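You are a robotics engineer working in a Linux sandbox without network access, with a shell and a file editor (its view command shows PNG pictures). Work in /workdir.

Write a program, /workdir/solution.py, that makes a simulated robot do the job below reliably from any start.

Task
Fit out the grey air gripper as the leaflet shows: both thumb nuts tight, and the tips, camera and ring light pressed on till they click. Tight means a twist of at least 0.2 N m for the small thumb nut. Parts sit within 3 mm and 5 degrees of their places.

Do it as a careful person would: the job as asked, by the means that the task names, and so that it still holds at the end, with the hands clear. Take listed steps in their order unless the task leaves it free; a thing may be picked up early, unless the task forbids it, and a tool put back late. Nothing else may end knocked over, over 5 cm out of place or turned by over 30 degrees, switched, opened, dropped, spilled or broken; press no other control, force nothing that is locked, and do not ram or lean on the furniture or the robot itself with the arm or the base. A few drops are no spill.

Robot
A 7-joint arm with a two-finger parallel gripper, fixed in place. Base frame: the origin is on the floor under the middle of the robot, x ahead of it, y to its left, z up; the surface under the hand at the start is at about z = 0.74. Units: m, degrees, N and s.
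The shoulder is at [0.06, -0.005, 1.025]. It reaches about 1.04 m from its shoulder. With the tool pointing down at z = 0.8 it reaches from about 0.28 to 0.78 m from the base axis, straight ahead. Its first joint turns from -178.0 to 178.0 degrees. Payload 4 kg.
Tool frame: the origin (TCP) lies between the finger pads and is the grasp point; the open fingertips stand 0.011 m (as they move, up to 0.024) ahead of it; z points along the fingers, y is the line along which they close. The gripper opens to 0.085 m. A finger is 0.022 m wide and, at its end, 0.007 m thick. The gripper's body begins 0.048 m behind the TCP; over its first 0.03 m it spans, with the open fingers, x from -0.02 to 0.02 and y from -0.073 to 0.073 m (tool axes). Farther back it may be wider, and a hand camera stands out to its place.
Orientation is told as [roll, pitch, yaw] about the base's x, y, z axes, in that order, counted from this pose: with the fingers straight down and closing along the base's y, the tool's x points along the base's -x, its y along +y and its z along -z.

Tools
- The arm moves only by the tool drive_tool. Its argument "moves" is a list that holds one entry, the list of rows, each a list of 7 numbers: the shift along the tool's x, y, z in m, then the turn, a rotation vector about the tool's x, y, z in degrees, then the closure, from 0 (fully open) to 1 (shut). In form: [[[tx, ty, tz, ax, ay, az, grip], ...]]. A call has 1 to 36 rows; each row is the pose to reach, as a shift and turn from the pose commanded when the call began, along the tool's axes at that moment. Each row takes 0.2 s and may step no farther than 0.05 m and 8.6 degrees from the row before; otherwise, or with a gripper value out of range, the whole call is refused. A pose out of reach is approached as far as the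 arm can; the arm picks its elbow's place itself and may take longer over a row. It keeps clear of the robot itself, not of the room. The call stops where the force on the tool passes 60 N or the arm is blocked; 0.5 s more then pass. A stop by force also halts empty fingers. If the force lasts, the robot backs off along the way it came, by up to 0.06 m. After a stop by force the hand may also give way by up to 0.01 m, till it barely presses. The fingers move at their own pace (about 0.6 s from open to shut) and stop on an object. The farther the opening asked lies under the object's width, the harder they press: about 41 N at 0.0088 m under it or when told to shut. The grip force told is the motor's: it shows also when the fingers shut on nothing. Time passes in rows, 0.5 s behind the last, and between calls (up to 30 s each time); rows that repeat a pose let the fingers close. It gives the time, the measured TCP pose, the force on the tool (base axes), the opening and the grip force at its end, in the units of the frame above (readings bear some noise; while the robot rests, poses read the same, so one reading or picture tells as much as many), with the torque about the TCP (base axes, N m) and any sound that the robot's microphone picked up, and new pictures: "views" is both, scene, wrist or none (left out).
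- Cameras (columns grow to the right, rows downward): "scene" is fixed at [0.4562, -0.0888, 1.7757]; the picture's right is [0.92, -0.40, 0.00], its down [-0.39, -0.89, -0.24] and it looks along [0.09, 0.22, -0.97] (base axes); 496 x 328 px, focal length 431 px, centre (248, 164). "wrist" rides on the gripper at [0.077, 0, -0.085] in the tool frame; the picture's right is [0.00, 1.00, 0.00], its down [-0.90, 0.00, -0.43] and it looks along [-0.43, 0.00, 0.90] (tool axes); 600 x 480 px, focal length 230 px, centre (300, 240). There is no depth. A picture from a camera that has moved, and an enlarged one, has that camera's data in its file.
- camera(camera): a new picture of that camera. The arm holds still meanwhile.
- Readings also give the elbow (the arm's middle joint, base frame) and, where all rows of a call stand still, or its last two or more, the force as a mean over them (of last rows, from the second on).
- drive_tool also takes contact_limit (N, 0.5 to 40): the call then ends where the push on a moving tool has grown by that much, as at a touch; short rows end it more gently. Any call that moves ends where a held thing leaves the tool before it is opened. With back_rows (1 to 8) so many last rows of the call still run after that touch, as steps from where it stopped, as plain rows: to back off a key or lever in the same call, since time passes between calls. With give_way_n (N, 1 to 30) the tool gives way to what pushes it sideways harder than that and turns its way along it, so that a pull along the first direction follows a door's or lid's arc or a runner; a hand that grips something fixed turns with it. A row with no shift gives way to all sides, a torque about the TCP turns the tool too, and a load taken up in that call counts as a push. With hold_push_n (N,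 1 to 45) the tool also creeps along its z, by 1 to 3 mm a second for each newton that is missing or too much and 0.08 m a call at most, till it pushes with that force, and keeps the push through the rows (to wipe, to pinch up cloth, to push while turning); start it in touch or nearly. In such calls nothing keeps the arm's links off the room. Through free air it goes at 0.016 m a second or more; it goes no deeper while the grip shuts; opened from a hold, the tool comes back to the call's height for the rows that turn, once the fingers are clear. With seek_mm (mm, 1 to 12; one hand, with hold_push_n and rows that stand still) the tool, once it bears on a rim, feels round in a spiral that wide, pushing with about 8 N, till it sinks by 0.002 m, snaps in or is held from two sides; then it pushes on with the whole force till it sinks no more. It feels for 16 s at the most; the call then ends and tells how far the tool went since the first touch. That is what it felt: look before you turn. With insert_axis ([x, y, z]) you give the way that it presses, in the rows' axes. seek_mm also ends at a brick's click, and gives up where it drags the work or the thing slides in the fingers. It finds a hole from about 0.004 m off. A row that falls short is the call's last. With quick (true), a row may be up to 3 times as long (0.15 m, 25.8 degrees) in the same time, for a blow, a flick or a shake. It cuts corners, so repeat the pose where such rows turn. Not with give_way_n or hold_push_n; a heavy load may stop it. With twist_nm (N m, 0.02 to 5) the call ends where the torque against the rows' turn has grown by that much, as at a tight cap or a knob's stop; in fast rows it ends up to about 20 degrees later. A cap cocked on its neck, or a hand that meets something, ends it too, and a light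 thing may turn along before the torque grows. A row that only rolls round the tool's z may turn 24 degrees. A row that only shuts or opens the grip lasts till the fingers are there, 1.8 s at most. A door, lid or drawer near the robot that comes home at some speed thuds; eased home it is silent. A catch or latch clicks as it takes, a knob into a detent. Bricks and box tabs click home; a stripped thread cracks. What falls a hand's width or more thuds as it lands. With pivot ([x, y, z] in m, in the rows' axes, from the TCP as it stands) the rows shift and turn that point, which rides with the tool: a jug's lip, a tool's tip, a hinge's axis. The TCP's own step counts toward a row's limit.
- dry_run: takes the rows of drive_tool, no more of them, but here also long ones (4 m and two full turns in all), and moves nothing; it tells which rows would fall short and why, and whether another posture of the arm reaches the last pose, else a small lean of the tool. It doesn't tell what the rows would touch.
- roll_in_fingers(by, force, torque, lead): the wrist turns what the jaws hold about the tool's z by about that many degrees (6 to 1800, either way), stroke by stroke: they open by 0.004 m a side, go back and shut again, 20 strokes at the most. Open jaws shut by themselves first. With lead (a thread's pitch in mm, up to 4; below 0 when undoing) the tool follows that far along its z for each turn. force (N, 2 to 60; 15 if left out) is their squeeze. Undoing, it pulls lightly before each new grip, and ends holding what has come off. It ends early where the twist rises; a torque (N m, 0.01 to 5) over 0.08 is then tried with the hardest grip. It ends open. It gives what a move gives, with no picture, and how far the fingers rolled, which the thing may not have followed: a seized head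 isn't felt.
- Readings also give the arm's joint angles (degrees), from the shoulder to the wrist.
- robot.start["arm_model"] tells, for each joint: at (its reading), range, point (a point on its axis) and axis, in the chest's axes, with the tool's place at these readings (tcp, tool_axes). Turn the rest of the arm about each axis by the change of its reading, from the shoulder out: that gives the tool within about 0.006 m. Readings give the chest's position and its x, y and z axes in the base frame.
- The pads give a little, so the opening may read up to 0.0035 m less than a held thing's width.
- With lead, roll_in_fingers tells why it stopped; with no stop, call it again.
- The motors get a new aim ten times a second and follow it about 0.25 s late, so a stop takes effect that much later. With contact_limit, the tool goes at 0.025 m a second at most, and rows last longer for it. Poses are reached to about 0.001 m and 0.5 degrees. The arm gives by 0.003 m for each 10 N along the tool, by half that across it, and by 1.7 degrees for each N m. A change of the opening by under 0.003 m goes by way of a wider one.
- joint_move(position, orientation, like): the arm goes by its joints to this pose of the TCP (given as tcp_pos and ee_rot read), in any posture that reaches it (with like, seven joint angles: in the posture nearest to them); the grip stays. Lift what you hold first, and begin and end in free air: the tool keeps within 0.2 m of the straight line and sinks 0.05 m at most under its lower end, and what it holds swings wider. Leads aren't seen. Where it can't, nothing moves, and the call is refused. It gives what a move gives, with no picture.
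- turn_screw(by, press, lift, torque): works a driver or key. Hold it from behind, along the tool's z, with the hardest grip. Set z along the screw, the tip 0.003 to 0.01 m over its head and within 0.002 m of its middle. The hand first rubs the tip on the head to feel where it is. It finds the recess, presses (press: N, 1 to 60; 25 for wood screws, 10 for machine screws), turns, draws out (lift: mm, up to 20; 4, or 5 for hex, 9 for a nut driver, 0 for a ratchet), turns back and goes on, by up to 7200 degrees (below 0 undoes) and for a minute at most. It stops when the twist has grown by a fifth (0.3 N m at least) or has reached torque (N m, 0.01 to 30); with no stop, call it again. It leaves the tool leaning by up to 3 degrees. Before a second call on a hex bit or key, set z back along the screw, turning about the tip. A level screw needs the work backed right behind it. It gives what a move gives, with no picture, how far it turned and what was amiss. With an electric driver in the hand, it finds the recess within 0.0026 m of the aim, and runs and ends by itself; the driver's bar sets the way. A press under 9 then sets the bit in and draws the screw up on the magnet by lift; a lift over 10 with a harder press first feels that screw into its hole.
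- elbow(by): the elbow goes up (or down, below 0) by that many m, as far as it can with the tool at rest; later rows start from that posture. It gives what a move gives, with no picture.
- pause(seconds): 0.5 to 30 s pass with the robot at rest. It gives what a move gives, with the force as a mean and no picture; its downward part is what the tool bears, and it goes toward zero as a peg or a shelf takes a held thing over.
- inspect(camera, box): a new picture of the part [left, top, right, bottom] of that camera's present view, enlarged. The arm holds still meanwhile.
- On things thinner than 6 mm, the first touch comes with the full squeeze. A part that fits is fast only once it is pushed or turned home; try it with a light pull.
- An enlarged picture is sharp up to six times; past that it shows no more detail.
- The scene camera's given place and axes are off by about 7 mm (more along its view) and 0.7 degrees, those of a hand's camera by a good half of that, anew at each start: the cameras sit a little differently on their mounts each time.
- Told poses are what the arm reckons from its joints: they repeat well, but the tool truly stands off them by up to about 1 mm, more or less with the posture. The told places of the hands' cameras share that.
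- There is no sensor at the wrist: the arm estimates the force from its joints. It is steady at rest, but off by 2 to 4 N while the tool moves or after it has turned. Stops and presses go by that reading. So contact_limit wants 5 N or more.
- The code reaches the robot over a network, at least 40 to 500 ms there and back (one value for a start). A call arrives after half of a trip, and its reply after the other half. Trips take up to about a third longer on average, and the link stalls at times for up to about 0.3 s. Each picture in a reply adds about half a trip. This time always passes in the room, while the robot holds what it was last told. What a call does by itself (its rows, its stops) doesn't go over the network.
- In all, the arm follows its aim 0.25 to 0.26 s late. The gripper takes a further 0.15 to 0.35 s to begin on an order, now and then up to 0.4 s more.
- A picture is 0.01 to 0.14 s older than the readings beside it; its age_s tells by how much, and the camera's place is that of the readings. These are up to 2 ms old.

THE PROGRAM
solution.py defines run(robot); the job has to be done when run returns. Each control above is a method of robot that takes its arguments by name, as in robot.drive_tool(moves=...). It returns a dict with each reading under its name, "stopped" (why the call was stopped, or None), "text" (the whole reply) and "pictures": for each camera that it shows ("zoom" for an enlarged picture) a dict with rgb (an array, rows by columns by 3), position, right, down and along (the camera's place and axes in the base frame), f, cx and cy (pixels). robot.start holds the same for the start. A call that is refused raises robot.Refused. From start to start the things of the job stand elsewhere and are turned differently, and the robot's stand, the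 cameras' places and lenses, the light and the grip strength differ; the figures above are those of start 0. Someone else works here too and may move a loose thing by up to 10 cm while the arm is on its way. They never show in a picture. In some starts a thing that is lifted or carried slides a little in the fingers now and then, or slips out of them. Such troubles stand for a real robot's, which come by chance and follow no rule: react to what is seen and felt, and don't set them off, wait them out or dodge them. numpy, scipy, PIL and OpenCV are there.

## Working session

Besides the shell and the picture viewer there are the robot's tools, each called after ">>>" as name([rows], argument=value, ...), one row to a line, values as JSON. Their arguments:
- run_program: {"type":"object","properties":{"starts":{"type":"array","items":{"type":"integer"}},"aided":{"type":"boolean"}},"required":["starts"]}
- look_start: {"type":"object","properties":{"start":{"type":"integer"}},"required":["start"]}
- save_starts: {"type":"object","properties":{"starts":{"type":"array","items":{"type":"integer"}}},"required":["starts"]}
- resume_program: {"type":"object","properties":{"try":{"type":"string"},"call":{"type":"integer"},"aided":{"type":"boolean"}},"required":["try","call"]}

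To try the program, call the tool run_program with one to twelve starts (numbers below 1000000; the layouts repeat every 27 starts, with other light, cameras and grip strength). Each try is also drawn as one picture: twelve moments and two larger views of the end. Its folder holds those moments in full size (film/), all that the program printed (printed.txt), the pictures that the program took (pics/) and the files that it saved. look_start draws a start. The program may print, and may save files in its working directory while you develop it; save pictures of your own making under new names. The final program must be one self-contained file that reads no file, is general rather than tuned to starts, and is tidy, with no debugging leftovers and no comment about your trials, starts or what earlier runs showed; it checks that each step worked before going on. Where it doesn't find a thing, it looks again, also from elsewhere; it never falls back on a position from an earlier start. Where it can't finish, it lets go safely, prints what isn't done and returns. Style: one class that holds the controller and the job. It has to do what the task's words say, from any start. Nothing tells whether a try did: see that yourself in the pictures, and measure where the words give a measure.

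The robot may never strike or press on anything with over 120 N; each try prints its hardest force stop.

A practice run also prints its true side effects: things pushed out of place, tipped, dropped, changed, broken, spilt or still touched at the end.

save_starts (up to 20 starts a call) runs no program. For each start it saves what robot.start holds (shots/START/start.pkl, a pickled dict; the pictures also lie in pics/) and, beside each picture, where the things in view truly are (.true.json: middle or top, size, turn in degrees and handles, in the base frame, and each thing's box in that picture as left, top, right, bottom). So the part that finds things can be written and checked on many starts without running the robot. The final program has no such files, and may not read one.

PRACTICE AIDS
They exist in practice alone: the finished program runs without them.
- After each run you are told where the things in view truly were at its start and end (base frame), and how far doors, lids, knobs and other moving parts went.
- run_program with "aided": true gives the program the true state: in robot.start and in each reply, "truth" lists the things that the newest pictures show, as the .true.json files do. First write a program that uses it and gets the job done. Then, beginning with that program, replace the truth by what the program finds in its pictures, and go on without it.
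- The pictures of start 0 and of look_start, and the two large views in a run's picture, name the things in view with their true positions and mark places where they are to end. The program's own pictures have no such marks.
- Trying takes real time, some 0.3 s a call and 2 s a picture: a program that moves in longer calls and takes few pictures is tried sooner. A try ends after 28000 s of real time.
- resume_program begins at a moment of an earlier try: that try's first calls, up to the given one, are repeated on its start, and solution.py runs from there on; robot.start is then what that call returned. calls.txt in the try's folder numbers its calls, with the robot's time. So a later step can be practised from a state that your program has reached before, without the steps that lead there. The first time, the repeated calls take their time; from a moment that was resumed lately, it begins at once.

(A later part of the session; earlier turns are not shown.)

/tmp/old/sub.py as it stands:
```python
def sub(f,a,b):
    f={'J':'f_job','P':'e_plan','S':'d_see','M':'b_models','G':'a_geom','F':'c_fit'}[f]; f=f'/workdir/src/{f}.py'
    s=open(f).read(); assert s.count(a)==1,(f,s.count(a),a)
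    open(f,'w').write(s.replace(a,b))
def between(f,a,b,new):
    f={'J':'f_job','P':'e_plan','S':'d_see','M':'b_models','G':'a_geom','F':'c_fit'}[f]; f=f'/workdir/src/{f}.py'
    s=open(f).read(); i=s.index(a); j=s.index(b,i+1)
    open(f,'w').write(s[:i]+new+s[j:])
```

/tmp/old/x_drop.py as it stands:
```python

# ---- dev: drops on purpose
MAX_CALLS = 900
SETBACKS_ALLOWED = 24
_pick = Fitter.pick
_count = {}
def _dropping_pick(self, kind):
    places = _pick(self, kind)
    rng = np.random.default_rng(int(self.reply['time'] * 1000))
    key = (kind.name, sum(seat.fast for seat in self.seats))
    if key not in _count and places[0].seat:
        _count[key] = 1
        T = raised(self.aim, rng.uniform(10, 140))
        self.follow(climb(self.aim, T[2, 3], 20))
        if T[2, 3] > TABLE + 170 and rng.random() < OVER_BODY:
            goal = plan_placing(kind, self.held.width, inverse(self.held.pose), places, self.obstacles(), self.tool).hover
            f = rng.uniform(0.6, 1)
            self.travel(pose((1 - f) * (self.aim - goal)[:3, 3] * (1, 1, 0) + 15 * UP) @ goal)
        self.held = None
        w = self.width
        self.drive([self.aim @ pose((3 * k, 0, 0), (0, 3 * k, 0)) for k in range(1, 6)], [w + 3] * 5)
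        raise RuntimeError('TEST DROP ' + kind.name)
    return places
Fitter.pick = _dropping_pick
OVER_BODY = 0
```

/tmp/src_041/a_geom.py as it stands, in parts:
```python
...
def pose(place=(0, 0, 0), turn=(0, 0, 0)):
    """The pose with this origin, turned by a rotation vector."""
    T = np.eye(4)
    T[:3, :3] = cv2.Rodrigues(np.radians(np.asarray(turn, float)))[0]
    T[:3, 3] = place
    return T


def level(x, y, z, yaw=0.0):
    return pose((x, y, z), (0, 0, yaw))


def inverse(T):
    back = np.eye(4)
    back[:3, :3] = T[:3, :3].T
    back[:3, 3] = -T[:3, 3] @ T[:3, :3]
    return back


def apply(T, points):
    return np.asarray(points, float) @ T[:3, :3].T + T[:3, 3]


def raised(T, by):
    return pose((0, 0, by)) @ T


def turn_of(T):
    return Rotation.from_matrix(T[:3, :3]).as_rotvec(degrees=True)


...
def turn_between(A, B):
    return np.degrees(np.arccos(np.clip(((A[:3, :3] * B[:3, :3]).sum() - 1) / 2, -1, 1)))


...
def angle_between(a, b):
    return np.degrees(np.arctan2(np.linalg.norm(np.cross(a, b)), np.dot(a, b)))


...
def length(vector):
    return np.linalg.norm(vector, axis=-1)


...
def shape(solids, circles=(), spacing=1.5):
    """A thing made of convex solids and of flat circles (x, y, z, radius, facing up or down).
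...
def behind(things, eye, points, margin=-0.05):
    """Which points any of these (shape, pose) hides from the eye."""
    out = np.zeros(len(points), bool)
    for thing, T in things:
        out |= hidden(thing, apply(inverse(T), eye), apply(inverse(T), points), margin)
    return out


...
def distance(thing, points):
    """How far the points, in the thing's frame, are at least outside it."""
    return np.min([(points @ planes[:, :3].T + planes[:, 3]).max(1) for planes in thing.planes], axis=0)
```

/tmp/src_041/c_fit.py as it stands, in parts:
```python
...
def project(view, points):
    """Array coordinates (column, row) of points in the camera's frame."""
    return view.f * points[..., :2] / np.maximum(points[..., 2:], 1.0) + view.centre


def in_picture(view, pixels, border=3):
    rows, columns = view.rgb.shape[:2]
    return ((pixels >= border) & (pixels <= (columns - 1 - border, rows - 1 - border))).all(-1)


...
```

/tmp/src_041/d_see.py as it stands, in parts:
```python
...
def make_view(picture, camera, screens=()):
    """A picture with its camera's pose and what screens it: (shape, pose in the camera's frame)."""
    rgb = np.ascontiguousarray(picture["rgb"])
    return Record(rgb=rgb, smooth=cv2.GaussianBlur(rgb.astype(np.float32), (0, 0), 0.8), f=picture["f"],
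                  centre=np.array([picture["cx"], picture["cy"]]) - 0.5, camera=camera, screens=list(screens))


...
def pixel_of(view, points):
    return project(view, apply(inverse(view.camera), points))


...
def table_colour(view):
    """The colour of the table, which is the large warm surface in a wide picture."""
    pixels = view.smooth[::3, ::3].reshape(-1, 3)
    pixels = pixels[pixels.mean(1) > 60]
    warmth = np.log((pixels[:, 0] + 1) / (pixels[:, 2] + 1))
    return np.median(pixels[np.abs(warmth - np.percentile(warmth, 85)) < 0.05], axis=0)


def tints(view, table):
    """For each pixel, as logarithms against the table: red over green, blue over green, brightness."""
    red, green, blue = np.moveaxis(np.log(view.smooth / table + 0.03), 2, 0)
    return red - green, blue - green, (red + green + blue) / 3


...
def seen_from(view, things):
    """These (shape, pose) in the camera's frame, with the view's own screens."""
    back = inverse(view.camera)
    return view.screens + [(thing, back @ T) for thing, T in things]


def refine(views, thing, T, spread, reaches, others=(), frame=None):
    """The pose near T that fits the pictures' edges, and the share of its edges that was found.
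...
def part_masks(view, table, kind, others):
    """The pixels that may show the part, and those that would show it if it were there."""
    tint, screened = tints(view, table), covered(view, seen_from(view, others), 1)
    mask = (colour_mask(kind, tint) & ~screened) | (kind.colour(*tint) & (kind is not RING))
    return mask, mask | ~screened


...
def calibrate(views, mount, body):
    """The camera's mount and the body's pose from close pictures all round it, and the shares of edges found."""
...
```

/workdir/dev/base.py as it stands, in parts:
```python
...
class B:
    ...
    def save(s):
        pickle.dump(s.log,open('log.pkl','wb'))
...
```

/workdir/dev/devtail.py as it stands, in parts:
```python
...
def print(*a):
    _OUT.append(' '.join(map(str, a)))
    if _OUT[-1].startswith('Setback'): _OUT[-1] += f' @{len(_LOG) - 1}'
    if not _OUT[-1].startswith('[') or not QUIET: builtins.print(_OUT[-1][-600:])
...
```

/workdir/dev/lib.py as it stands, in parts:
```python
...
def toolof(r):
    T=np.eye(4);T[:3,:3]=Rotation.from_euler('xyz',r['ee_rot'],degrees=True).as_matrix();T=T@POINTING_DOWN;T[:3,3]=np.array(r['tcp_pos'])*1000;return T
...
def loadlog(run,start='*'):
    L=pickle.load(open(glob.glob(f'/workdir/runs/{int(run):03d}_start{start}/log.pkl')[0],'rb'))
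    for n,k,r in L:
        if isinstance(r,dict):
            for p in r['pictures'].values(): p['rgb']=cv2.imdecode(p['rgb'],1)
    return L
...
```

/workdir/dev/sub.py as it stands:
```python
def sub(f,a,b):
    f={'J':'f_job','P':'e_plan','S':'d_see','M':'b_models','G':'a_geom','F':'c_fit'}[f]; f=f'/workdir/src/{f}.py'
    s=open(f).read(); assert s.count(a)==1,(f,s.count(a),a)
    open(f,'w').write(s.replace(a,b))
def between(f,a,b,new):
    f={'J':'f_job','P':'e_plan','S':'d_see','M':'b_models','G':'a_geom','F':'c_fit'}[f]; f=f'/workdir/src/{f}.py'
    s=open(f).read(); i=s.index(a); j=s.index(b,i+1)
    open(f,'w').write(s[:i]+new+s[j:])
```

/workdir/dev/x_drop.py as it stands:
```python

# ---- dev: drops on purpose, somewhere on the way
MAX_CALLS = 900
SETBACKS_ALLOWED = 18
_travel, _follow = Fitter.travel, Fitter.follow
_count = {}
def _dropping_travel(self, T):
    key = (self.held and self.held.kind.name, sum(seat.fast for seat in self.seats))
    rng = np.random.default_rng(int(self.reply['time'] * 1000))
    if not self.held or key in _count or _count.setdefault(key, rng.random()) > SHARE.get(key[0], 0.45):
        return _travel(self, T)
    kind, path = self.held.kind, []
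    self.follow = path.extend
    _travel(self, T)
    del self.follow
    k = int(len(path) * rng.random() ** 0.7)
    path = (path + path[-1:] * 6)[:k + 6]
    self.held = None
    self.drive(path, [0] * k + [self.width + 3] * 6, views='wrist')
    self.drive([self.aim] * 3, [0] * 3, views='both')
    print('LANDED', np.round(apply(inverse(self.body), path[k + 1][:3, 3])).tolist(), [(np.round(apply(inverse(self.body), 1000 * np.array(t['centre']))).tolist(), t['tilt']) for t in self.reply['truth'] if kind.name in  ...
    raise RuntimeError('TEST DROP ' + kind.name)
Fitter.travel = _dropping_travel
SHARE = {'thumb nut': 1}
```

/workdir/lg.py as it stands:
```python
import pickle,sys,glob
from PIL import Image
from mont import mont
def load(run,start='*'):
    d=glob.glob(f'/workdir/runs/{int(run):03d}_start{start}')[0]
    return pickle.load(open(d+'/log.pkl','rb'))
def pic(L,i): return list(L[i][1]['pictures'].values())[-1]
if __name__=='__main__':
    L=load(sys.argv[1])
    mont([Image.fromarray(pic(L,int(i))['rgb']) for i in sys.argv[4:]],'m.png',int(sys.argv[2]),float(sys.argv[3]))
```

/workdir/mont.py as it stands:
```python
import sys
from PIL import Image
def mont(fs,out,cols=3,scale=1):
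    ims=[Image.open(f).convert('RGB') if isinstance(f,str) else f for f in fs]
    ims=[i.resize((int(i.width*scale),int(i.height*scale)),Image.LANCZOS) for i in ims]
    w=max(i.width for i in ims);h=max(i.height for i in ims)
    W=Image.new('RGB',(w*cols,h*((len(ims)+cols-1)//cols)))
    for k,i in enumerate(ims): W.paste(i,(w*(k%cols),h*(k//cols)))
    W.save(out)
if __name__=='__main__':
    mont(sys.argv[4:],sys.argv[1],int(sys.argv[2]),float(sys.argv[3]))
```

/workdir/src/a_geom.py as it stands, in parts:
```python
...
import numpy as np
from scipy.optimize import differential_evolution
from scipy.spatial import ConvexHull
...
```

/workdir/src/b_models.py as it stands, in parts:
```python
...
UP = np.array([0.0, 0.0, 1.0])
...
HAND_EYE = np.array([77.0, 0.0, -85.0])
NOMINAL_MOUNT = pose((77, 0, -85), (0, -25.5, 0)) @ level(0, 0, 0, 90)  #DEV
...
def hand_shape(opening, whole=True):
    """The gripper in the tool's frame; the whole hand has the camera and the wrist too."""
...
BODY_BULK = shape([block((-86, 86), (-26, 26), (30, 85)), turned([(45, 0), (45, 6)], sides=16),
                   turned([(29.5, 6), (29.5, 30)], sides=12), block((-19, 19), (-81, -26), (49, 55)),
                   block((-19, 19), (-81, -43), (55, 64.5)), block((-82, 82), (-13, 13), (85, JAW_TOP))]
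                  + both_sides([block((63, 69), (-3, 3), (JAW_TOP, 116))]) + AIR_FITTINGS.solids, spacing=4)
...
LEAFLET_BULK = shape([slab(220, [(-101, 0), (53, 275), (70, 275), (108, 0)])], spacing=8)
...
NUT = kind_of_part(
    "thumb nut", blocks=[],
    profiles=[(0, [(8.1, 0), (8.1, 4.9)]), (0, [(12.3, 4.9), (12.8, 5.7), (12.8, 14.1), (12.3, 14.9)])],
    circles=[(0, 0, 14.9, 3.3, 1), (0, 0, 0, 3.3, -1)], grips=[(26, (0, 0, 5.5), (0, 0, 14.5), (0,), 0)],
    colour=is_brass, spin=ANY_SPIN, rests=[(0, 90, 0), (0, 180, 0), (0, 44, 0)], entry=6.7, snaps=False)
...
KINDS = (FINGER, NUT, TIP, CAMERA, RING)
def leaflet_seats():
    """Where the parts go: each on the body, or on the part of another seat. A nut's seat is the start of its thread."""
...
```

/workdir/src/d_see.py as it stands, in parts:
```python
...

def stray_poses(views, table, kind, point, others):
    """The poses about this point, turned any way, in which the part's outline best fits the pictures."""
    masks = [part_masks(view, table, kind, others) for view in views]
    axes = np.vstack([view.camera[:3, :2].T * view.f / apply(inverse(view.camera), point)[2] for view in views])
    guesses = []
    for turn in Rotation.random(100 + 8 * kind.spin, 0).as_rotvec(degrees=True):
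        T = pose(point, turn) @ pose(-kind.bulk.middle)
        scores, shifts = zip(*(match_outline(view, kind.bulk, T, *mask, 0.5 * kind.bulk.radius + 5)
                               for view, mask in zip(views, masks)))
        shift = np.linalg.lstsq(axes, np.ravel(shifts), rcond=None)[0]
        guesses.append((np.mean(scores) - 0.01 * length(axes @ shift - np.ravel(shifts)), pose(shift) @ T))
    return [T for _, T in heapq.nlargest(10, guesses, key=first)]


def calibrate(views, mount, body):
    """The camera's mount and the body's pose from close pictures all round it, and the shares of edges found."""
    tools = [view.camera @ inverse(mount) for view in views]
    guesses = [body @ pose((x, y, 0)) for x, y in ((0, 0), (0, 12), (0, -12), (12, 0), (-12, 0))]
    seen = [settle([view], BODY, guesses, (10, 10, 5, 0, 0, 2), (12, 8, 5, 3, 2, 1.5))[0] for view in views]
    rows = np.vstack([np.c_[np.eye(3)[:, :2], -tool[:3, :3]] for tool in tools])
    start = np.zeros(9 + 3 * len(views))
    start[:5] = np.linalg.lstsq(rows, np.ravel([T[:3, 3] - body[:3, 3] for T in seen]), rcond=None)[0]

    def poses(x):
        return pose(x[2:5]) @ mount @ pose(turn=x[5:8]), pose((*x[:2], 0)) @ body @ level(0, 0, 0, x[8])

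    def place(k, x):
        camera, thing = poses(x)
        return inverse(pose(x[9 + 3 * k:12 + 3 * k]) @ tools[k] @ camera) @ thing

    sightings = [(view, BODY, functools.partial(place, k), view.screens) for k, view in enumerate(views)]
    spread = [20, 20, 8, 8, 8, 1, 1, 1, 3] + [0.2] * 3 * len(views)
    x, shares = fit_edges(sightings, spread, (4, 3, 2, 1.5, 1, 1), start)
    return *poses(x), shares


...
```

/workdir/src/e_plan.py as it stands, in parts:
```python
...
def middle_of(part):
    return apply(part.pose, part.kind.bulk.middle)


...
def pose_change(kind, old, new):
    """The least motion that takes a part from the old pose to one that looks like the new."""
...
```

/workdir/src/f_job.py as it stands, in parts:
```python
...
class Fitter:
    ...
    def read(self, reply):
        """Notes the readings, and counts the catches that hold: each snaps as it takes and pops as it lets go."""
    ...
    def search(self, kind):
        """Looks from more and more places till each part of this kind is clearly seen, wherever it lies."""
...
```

```bash
cd /workdir/dev && export OMP_NUM_THREADS=1 OPENBLAS_NUM_THREADS=1 && pkill -f "state.py /tmp/src_041 41 213"; cat > strays.py <<'E'
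# collects the examine episodes of aided runs
from lib import *
import re
K={k.name:k for k in KINDS}; E=[]
for f in sorted(glob.glob('/workdir/runs/0[234]*_start*/out.txt')):
    t=open(f).read()
    if 'TEST DROP' not in t or ' stray [' not in t: continue
    run,s=map(int,re.search(r'(\d+)_start(\d+)',f).groups())
    m=re.search(r'calib \[\s*(\S+)\s+(\S+)\s*\] (\S+) \[([^\]]+)\] \[([^\]]+)\]',t)
    if not m: continue
    lf=re.findall(r'leaflet \[\s*(\S+)\s+(\S+)\s*\] (\S+)',t)[-1]
    B=level(float(m[1]),float(m[2]),740,float(m[3])); Lf=level(float(lf[0]),float(lf[1]),740,float(lf[2]))
    mount=NOMINAL_MOUNT@pose(turn=np.array(m[5].split(),float)); mount[:3,3]=HAND_EYE+np.array(m[4].split(),float)
    L=loadlog(run,s); kind=None
    for l in t.splitlines():
        if q:=re.search(r'TEST DROP (.*) @|the (.*) slipped',l): kind=q[1] or q[2]
        if q:=re.match(r'\[(\d+) \d+s\] +stray \[([^\]]+)\] \[([^\]]+)\] (\S+) (\S+)',l):
            i=int(q[1]); idx=[j for j in range(i+1) if L[j][0]=='inspect'][-5:]
            truth=[x for j in range(idx[0]-1,i+1) for x in L[j][2].get('truth',[])]
            cs={(x['name'],tuple(np.round(x['centre'],3)),x['tilt']) for x in truth if 'tilt' in x}
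            seats=leaflet_seats(); fitted=[]; mine=[]
            for x in seats: x.pose=raised((x.host.pose if x.host else B)@x.local,-6.3*(x.kind is NUT))
            point=apply(B,np.array(q[2].split(),float))
            for n,c,tilt in cs:
                c=1000*np.array(c); x=[x for x in seats if x.kind.name in n and length(middle_of(x)-c)<3.5]
                if x: fitted.append((x[0].kind.name,x[0].pose))
                elif kind in n and length(c-point)<70: mine.append((c,tilt))
            pic=lambda j,name:(L[j][2]['pictures'][name],toolof(next(L[a][2] for a in range(j,0,-1) if 'tcp_pos' in L[a][2])))
            E.append(dict(id=(run,s,i),kind=kind,B=B,Lf=Lf,mount=mount,point=point,fitted=fitted,mine=mine[:1],wide=[pic(j-1,'wrist') for j in idx],close=[pic(j,'zoom') for j in idx],old=float(q[5])))
            print(E[-1]['id'],kind,q[2],[(apply(inverse(B),c).round(),t) for c,t in mine[:1]],q[5],flush=True)
pickle.dump(E,open('/tmp/strays.pkl','wb'))
E
python strays.py 2>&1 | tail -70
```

```text
(41, 201, 367) rubber tip  -6.07 -57.24  66.19 [(array([ -7., -60.,  65.]), 119)] 0.95
(41, 203, 256) rubber tip  90.54 -24.72   6.66 [(array([ 89., -23.,   7.]), 90)] 0.73
(41, 203, 350) camera  -1.15 -52.7   88.76 [(array([ -5., -62.,  86.]), 19)] 0.80
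(41, 204, 72) finger  83.8  -52.9   47.82 [(array([ 70., -51.,  32.]), 90)] 0.29
(41, 204, 90) finger  91.37 -52.36   8.95 [(array([ 70., -51.,  32.]), 90)] 0.34
(41, 204, 108) finger  91.08 -34.11  79.18 [(array([ 70., -51.,  32.]), 90)] 0.16
(41, 204, 141) finger  88.05 -14.95 111.3  [] 0.15
(41, 205, 159) thumb nut -56.9    7.85 110.16 [(array([-57.,   4., 116.]), 67)] 0.84
(41, 206, 275) rubber tip -59.75   8.51 127.16 [(array([-60.,   8., 131.]), 0)] 0.68
(41, 207, 330) rubber tip  46.66  -1.78 118.31 [(array([ 45.,  -2., 117.]), 45)] 0.75
(41, 210, 56) finger  12.82 -26.1   95.41 [(array([ 21., -11.,  76.]), 74)] 0.82
(41, 210, 92) finger  10.07 -23.56  98.75 [(array([ 19., -10.,  75.]), 80)] 0.27
(41, 210, 125) finger -345.22   36.8    54.75 [] 0.11
(41, 210, 185) finger   8.49 -21.37  98.3  [(array([ 19., -10.,  75.]), 80)] 0.31
(41, 210, 223) finger -345.65   35.85   54.72 [] 0.20
(41, 210, 243) finger   7.75 -34.56  73.97 [(array([ 19., -10.,  75.]), 80)] 0.81
(41, 213, 133) finger  170.82 -256.02   20.61 [(array([ 171., -268.,    6.]), 134)] 0.24
(41, 213, 152) finger -233.05  -13.61   59.78 [] 0.11
(41, 213, 171) finger  150.11 -222.05   56.4  [] 0.44
(41, 213, 191) finger  155.75 -236.82   26.38 [(array([ 171., -268.,    6.]), 134)] 0.24
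(41, 213, 258) finger  169.86 -259.02   20.41 [(array([ 171., -268.,    6.]), 134)] 0.76
```

```bash
cd /workdir/dev && export OMP_NUM_THREADS=1 OPENBLAS_NUM_THREADS=1 && cat > t_stray.py <<'E'
from lib import *
K={k.name:k for k in KINDS}; E=pickle.load(open('/tmp/strays.pkl','rb'))
def prep(e):
    mk=lambda p,T: make_view(p,T@e['mount'],[(hand_shape(85,False),inverse(e['mount']))])
    wide,close=([mk(*x) for x in e[k]] for k in('wide','close'))
    others=[(BODY_BULK,e['B']),(LEAFLET_BULK,e['Lf'])]+[(K[n].bulk,T) for n,T in e['fitted']]
    return K[e['kind']],wide,close,others,np.median([table_colour(v) for v in wide],axis=0)
E
cat > t3.py <<'E'
from t_stray import *
rows=[]
for e in E:
    if e['id'][1:] in ((204,72),(210,92),(213,133)):
        kind,wide,close,others,table=prep(e); a=[];b=[]
        for v in wide:
            m,o=part_masks(v,table,kind,others); c=pixel_of(v,e['point']); A=np.c_[np.eye(2),120-c]
            a.append(cv2.warpAffine(v.rgb,A,(240,240))); b.append(cv2.warpAffine(np.dstack([m*255,kind.colour(*tints(v,table))*255,~o*120]).astype(np.uint8),A,(240,240)))
        rows+=[np.hstack(a),np.hstack(b)]
Image.fromarray(np.vstack(rows)).resize((1000,1200)).save('/workdir/m.png')
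E
python t3.py
```

```text
(no output)
```

View /workdir/m.png

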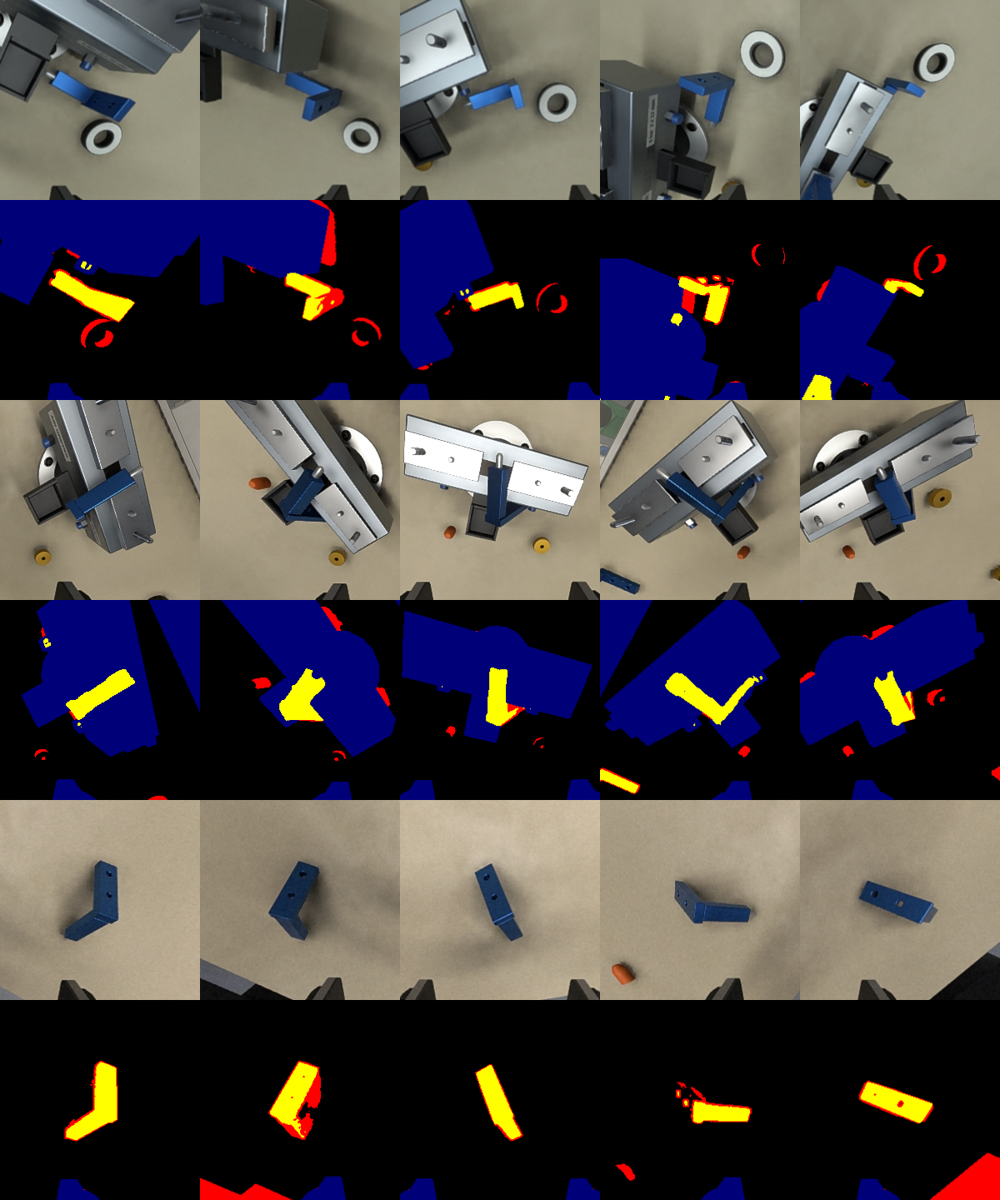

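```bash
cd /workdir/dev && export OMP_NUM_THREADS=1 OPENBLAS_NUM_THREADS=1 && python - <<'E'
from sub import *
between('S','def stray_poses(','def calibrate(','''def colour_share(views, table, kind, points, others):
    """For each point, in what share of the pictures that have it in sight it shows the part's colour."""
    votes = sights = 0
    for view in views:
        seen = apply(inverse(view.camera), points)
        in_sight = in_picture(view, project(view, seen)) & ~behind(seen_from(view, others), (0, 0, 0), seen)
        mask = part_masks(view, table, kind, others)[0].astype(float)
        votes, sights = votes + in_sight * map_coordinates(mask.T, project(view, seen).T, order=1), sights + in_sight
    return votes / (sights + 0.3)


def stray_poses(views, table, kind, point, others, half=26, count=150):
    """Unlike poses about this point, turned any way, in which the part best fills the space that has its colour."""
    thing, chance = kind.bulk, np.random.default_rng(0)
    cell = (1.7 * thing.radius + 5) / half
    grid = np.stack(np.mgrid[-half:half, -half:half, -half:half], axis=-1)
    filled = colour_share(views, table, kind, point + cell * grid.reshape(-1, 3), others).reshape(grid.shape[:3]) ** 3
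    probes = chance.uniform(thing.low - 3, thing.high + 3, (2000, 3))
    probes = probes[distance(thing, probes) < 3][:500]
    weights = np.where(distance(thing, probes) < 0, 1, -0.3)
    poses = np.array([pose((half,) * 3, turn) for turn in Rotation.random(count, 0).as_rotvec(degrees=True)])
    scores = np.full(count, -np.inf)
    for stride in np.geomspace(6, 0.15, 200):
        tried = poses.copy()
        tried[:, :3, :3] = Rotation.from_rotvec(chance.normal(0, stride / 9, (count, 3))).as_matrix() @ poses[:, :3, :3]
        tried[:, :3, 3] += chance.normal(0, stride, (count, 3))
        cells = tried[:, :3, :3] @ (probes - thing.middle).T / cell + tried[:, :3, 3:]
        score = map_coordinates(filled, cells.swapaxes(0, 1), order=1) @ weights
        poses[score > scores], scores = tried[score > scores], np.maximum(score, scores)
    guesses = []
    for T in poses[np.argsort(-scores)]:
        T = pose(point + cell * (T[:3, 3] - half), turn_of(T)) @ pose(-thing.middle)
        if all(turn_between(pose_change(kind, T, other), np.eye(4)) > 12 for other in guesses):
            guesses.append(T)
    return guesses[:10]


''')
sub('G','from scipy.optimize','from scipy.ndimage import map_coordinates\nfrom scipy.optimize')
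E
cat > t3.py <<'E'
from t_stray import *
for e in E[int(sys.argv[1])::2]:
    kind,wide,close,others,table=prep(e); t=time.time()
    G=stray_poses(wide,table,kind,e['point'],others); t1=time.time()-t
    fits=[refine(close,kind.shape,T,(3,3,3,12,12,12),(5,4,3,2,1.5,1,0.7),others) for T in G]
    T,share=max(fits,key=lambda f:f[1])
    print(e['id'],e['kind'],'%.0fs %.0fs'%(t1,time.time()-t),'old',e['old'],'new %.2f'%share,np.array([f[1] for f in fits]),[((apply(T,kind.bulk.middle)-c).round(),round(angle_between(T[:3,2],UP)-tl)) for c,tl in e['mine']],flush=True)
E
python t3.py 0 > /tmp/a0 & python t3.py 1 > /tmp/a1; wait; sort /tmp/a0 /tmp/a1
```

```text
(41, 201, 367) rubber tip 17s 19s old 0.95 new 0.94 [0.94 0.93 0.4  0.93 0.94 0.93 0.46 0.41 0.42 0.47] [(array([ 1., -1., -1.]), 0)]
(41, 203, 256) rubber tip 18s 20s old 0.73 new 0.73 [0.21 0.24 0.73 0.47 0.25 0.57 0.26 0.53 0.44 0.27] [(array([-0., -0.,  0.]), 3)]
(41, 203, 350) camera 21s 25s old 0.8 new 0.79 [0.31 0.79 0.24 0.24 0.23 0.79 0.33 0.31 0.3  0.37] [(array([ 0.,  0., -1.]), 1)]
(41, 204, 108) finger 12s 17s old 0.16 new 0.63 [0.63 0.58 0.63 0.33 0.57 0.3  0.44 0.62 0.23 0.21] [(array([-0.,  0., -1.]), 0)]
(41, 204, 141) finger 7s 9s old 0.15 new 0.41 [0.22 0.41 0.2  0.24 0.26 0.21 0.19 0.32 0.16 0.17] []
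(41, 204, 72) finger 10s 14s old 0.29 new 0.57 [0.56 0.56 0.28 0.25 0.57 0.22 0.26 0.13 0.13 0.21] [(array([-0.,  0., -1.]), 0)]
(41, 204, 90) finger 12s 14s old 0.34 new 0.74 [0.74 0.74 0.24 0.21 0.74 0.32 0.18 0.2  0.23 0.2 ] [(array([-0.,  0., -0.]), 0)]
(41, 205, 159) thumb nut 11s 12s old 0.84 new 0.85 [0.84 0.83 0.85 0.85 0.49 0.39 0.52 0.83 0.46 0.52] [(array([ 1.,  0., -0.]), -1)]
(41, 206, 275) rubber tip 12s 14s old 0.68 new 0.70 [0.69 0.4  0.7  0.4  0.28 0.11 0.25 0.22 0.21 0.19] [(array([-1.,  0., -1.]), 1)]
(41, 207, 330) rubber tip 14s 16s old 0.75 new 0.75 [0.72 0.4  0.41 0.75 0.71 0.41 0.71 0.49 0.25 0.16] [(array([ 1.,  1., -1.]), 1)]
(41, 210, 125) finger 6s 8s old 0.11 new 0.36 [0.26 0.36 0.33 0.3  0.2  0.3  0.17 0.23 0.12 0.19] []
(41, 210, 185) finger 7s 9s old 0.31 new 0.85 [0.85 0.85 0.85 0.44 0.32 0.85 0.85 0.27 0.19 0.23] [(array([-1.,  0., -1.]), 0)]
(41, 210, 223) finger 7s 9s old 0.2 new 0.33 [0.2  0.19 0.24 0.33 0.2  0.19 0.17 0.17 0.21 0.18] []
(41, 210, 243) finger 7s 9s old 0.81 new 0.80 [0.8  0.79 0.79 0.46 0.22 0.79 0.43 0.2  0.26 0.76] [(array([-1.,  1., -1.]), -1)]
(41, 210, 56) finger 6s 8s old 0.82 new 0.82 [0.82 0.82 0.41 0.39 0.82 0.82 0.82 0.24 0.23 0.35] [(array([-1.,  0., -1.]), 1)]
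(41, 210, 92) finger 7s 9s old 0.27 new 0.77 [0.77 0.4  0.4  0.77 0.37 0.35 0.33 0.77 0.38 0.27] [(array([-1.,  1., -0.]), 0)]
(41, 213, 133) finger 7s 9s old 0.24 new 0.90 [0.9  0.3  0.9  0.9  0.89 0.21 0.24 0.29 0.29 0.26] [(array([ 0., -0., -1.]), 0)]
(41, 213, 152) finger 7s 9s old 0.11 new 0.27 [0.21 0.23 0.18 0.2  0.27 0.2  0.21 0.2  0.21 0.21] []
(41, 213, 171) finger 7s 9s old 0.44 new 0.82 [0.82 0.29 0.82 0.21 0.27 0.25 0.14 0.17 0.19 0.28] []
(41, 213, 191) finger 6s 9s old 0.24 new 0.86 [0.86 0.27 0.86 0.28 0.2  0.86 0.27 0.24 0.16 0.13] [(array([ 0., -0., -2.]), 0)]
(41, 213, 258) finger 8s 10s old 0.76 new 0.82 [0.82 0.31 0.82 0.29 0.31 0.82 0.22 0.2  0.26 0.19] [(array([ 0., -1., -1.]), 0)]
```

```bash
cd /workdir && ls src dev && wc -l src/* && cat build.py
```

```text
dev:
Pall.pkl
Pbody.pkl
base.py
bias.py
devtail.py
dims.py
dims_all.py
dims_body.py
e1.py
e2.py
e3.py
e4.py
e5.py
e6.py
e7.py
gaps.py
layouts.pkl
layouts2.pkl
lib.py
mkresume.py
nutyaw.py
show.py
slips.py
state.py
strays.py
sub.py
t.py
t2.py
t3.py
t_body.py
t_lying.py
t_parts.py
t_plan.py
t_shove.py
t_stray.py
tri.py
v.py
x1.py
x2.py
x_drop.py

src:
a_geom.py
b_models.py
c_fit.py
d_see.py
e_plan.py
f_job.py
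  160 src/a_geom.py
  168 src/b_models.py
   88 src/c_fit.py
  324 src/d_see.py
  397 src/e_plan.py
  775 src/f_job.py
 1912 total
import sys,glob,re
mode=sys.argv[1] if len(sys.argv)>1 else 'final'
s=''.join(open(f).read() for f in sorted(glob.glob('/workdir/src/[a-z]_*.py')))
if mode=='final': s=''.join(l for l in s.splitlines(True) if '#DEV' not in l)
else: s+=open('/workdir/dev/devtail.py').read()+f'STOP_AFTER={mode!r}\nQUIET={"q" in sys.argv[2:]}\n'
s=re.sub(r'\n+(# -{60})',r'\n\n\n\1',s)
open('/workdir/solution.py','w').write(s); compile(s,'s','exec'); print(len(s.splitlines()),'lines')
```

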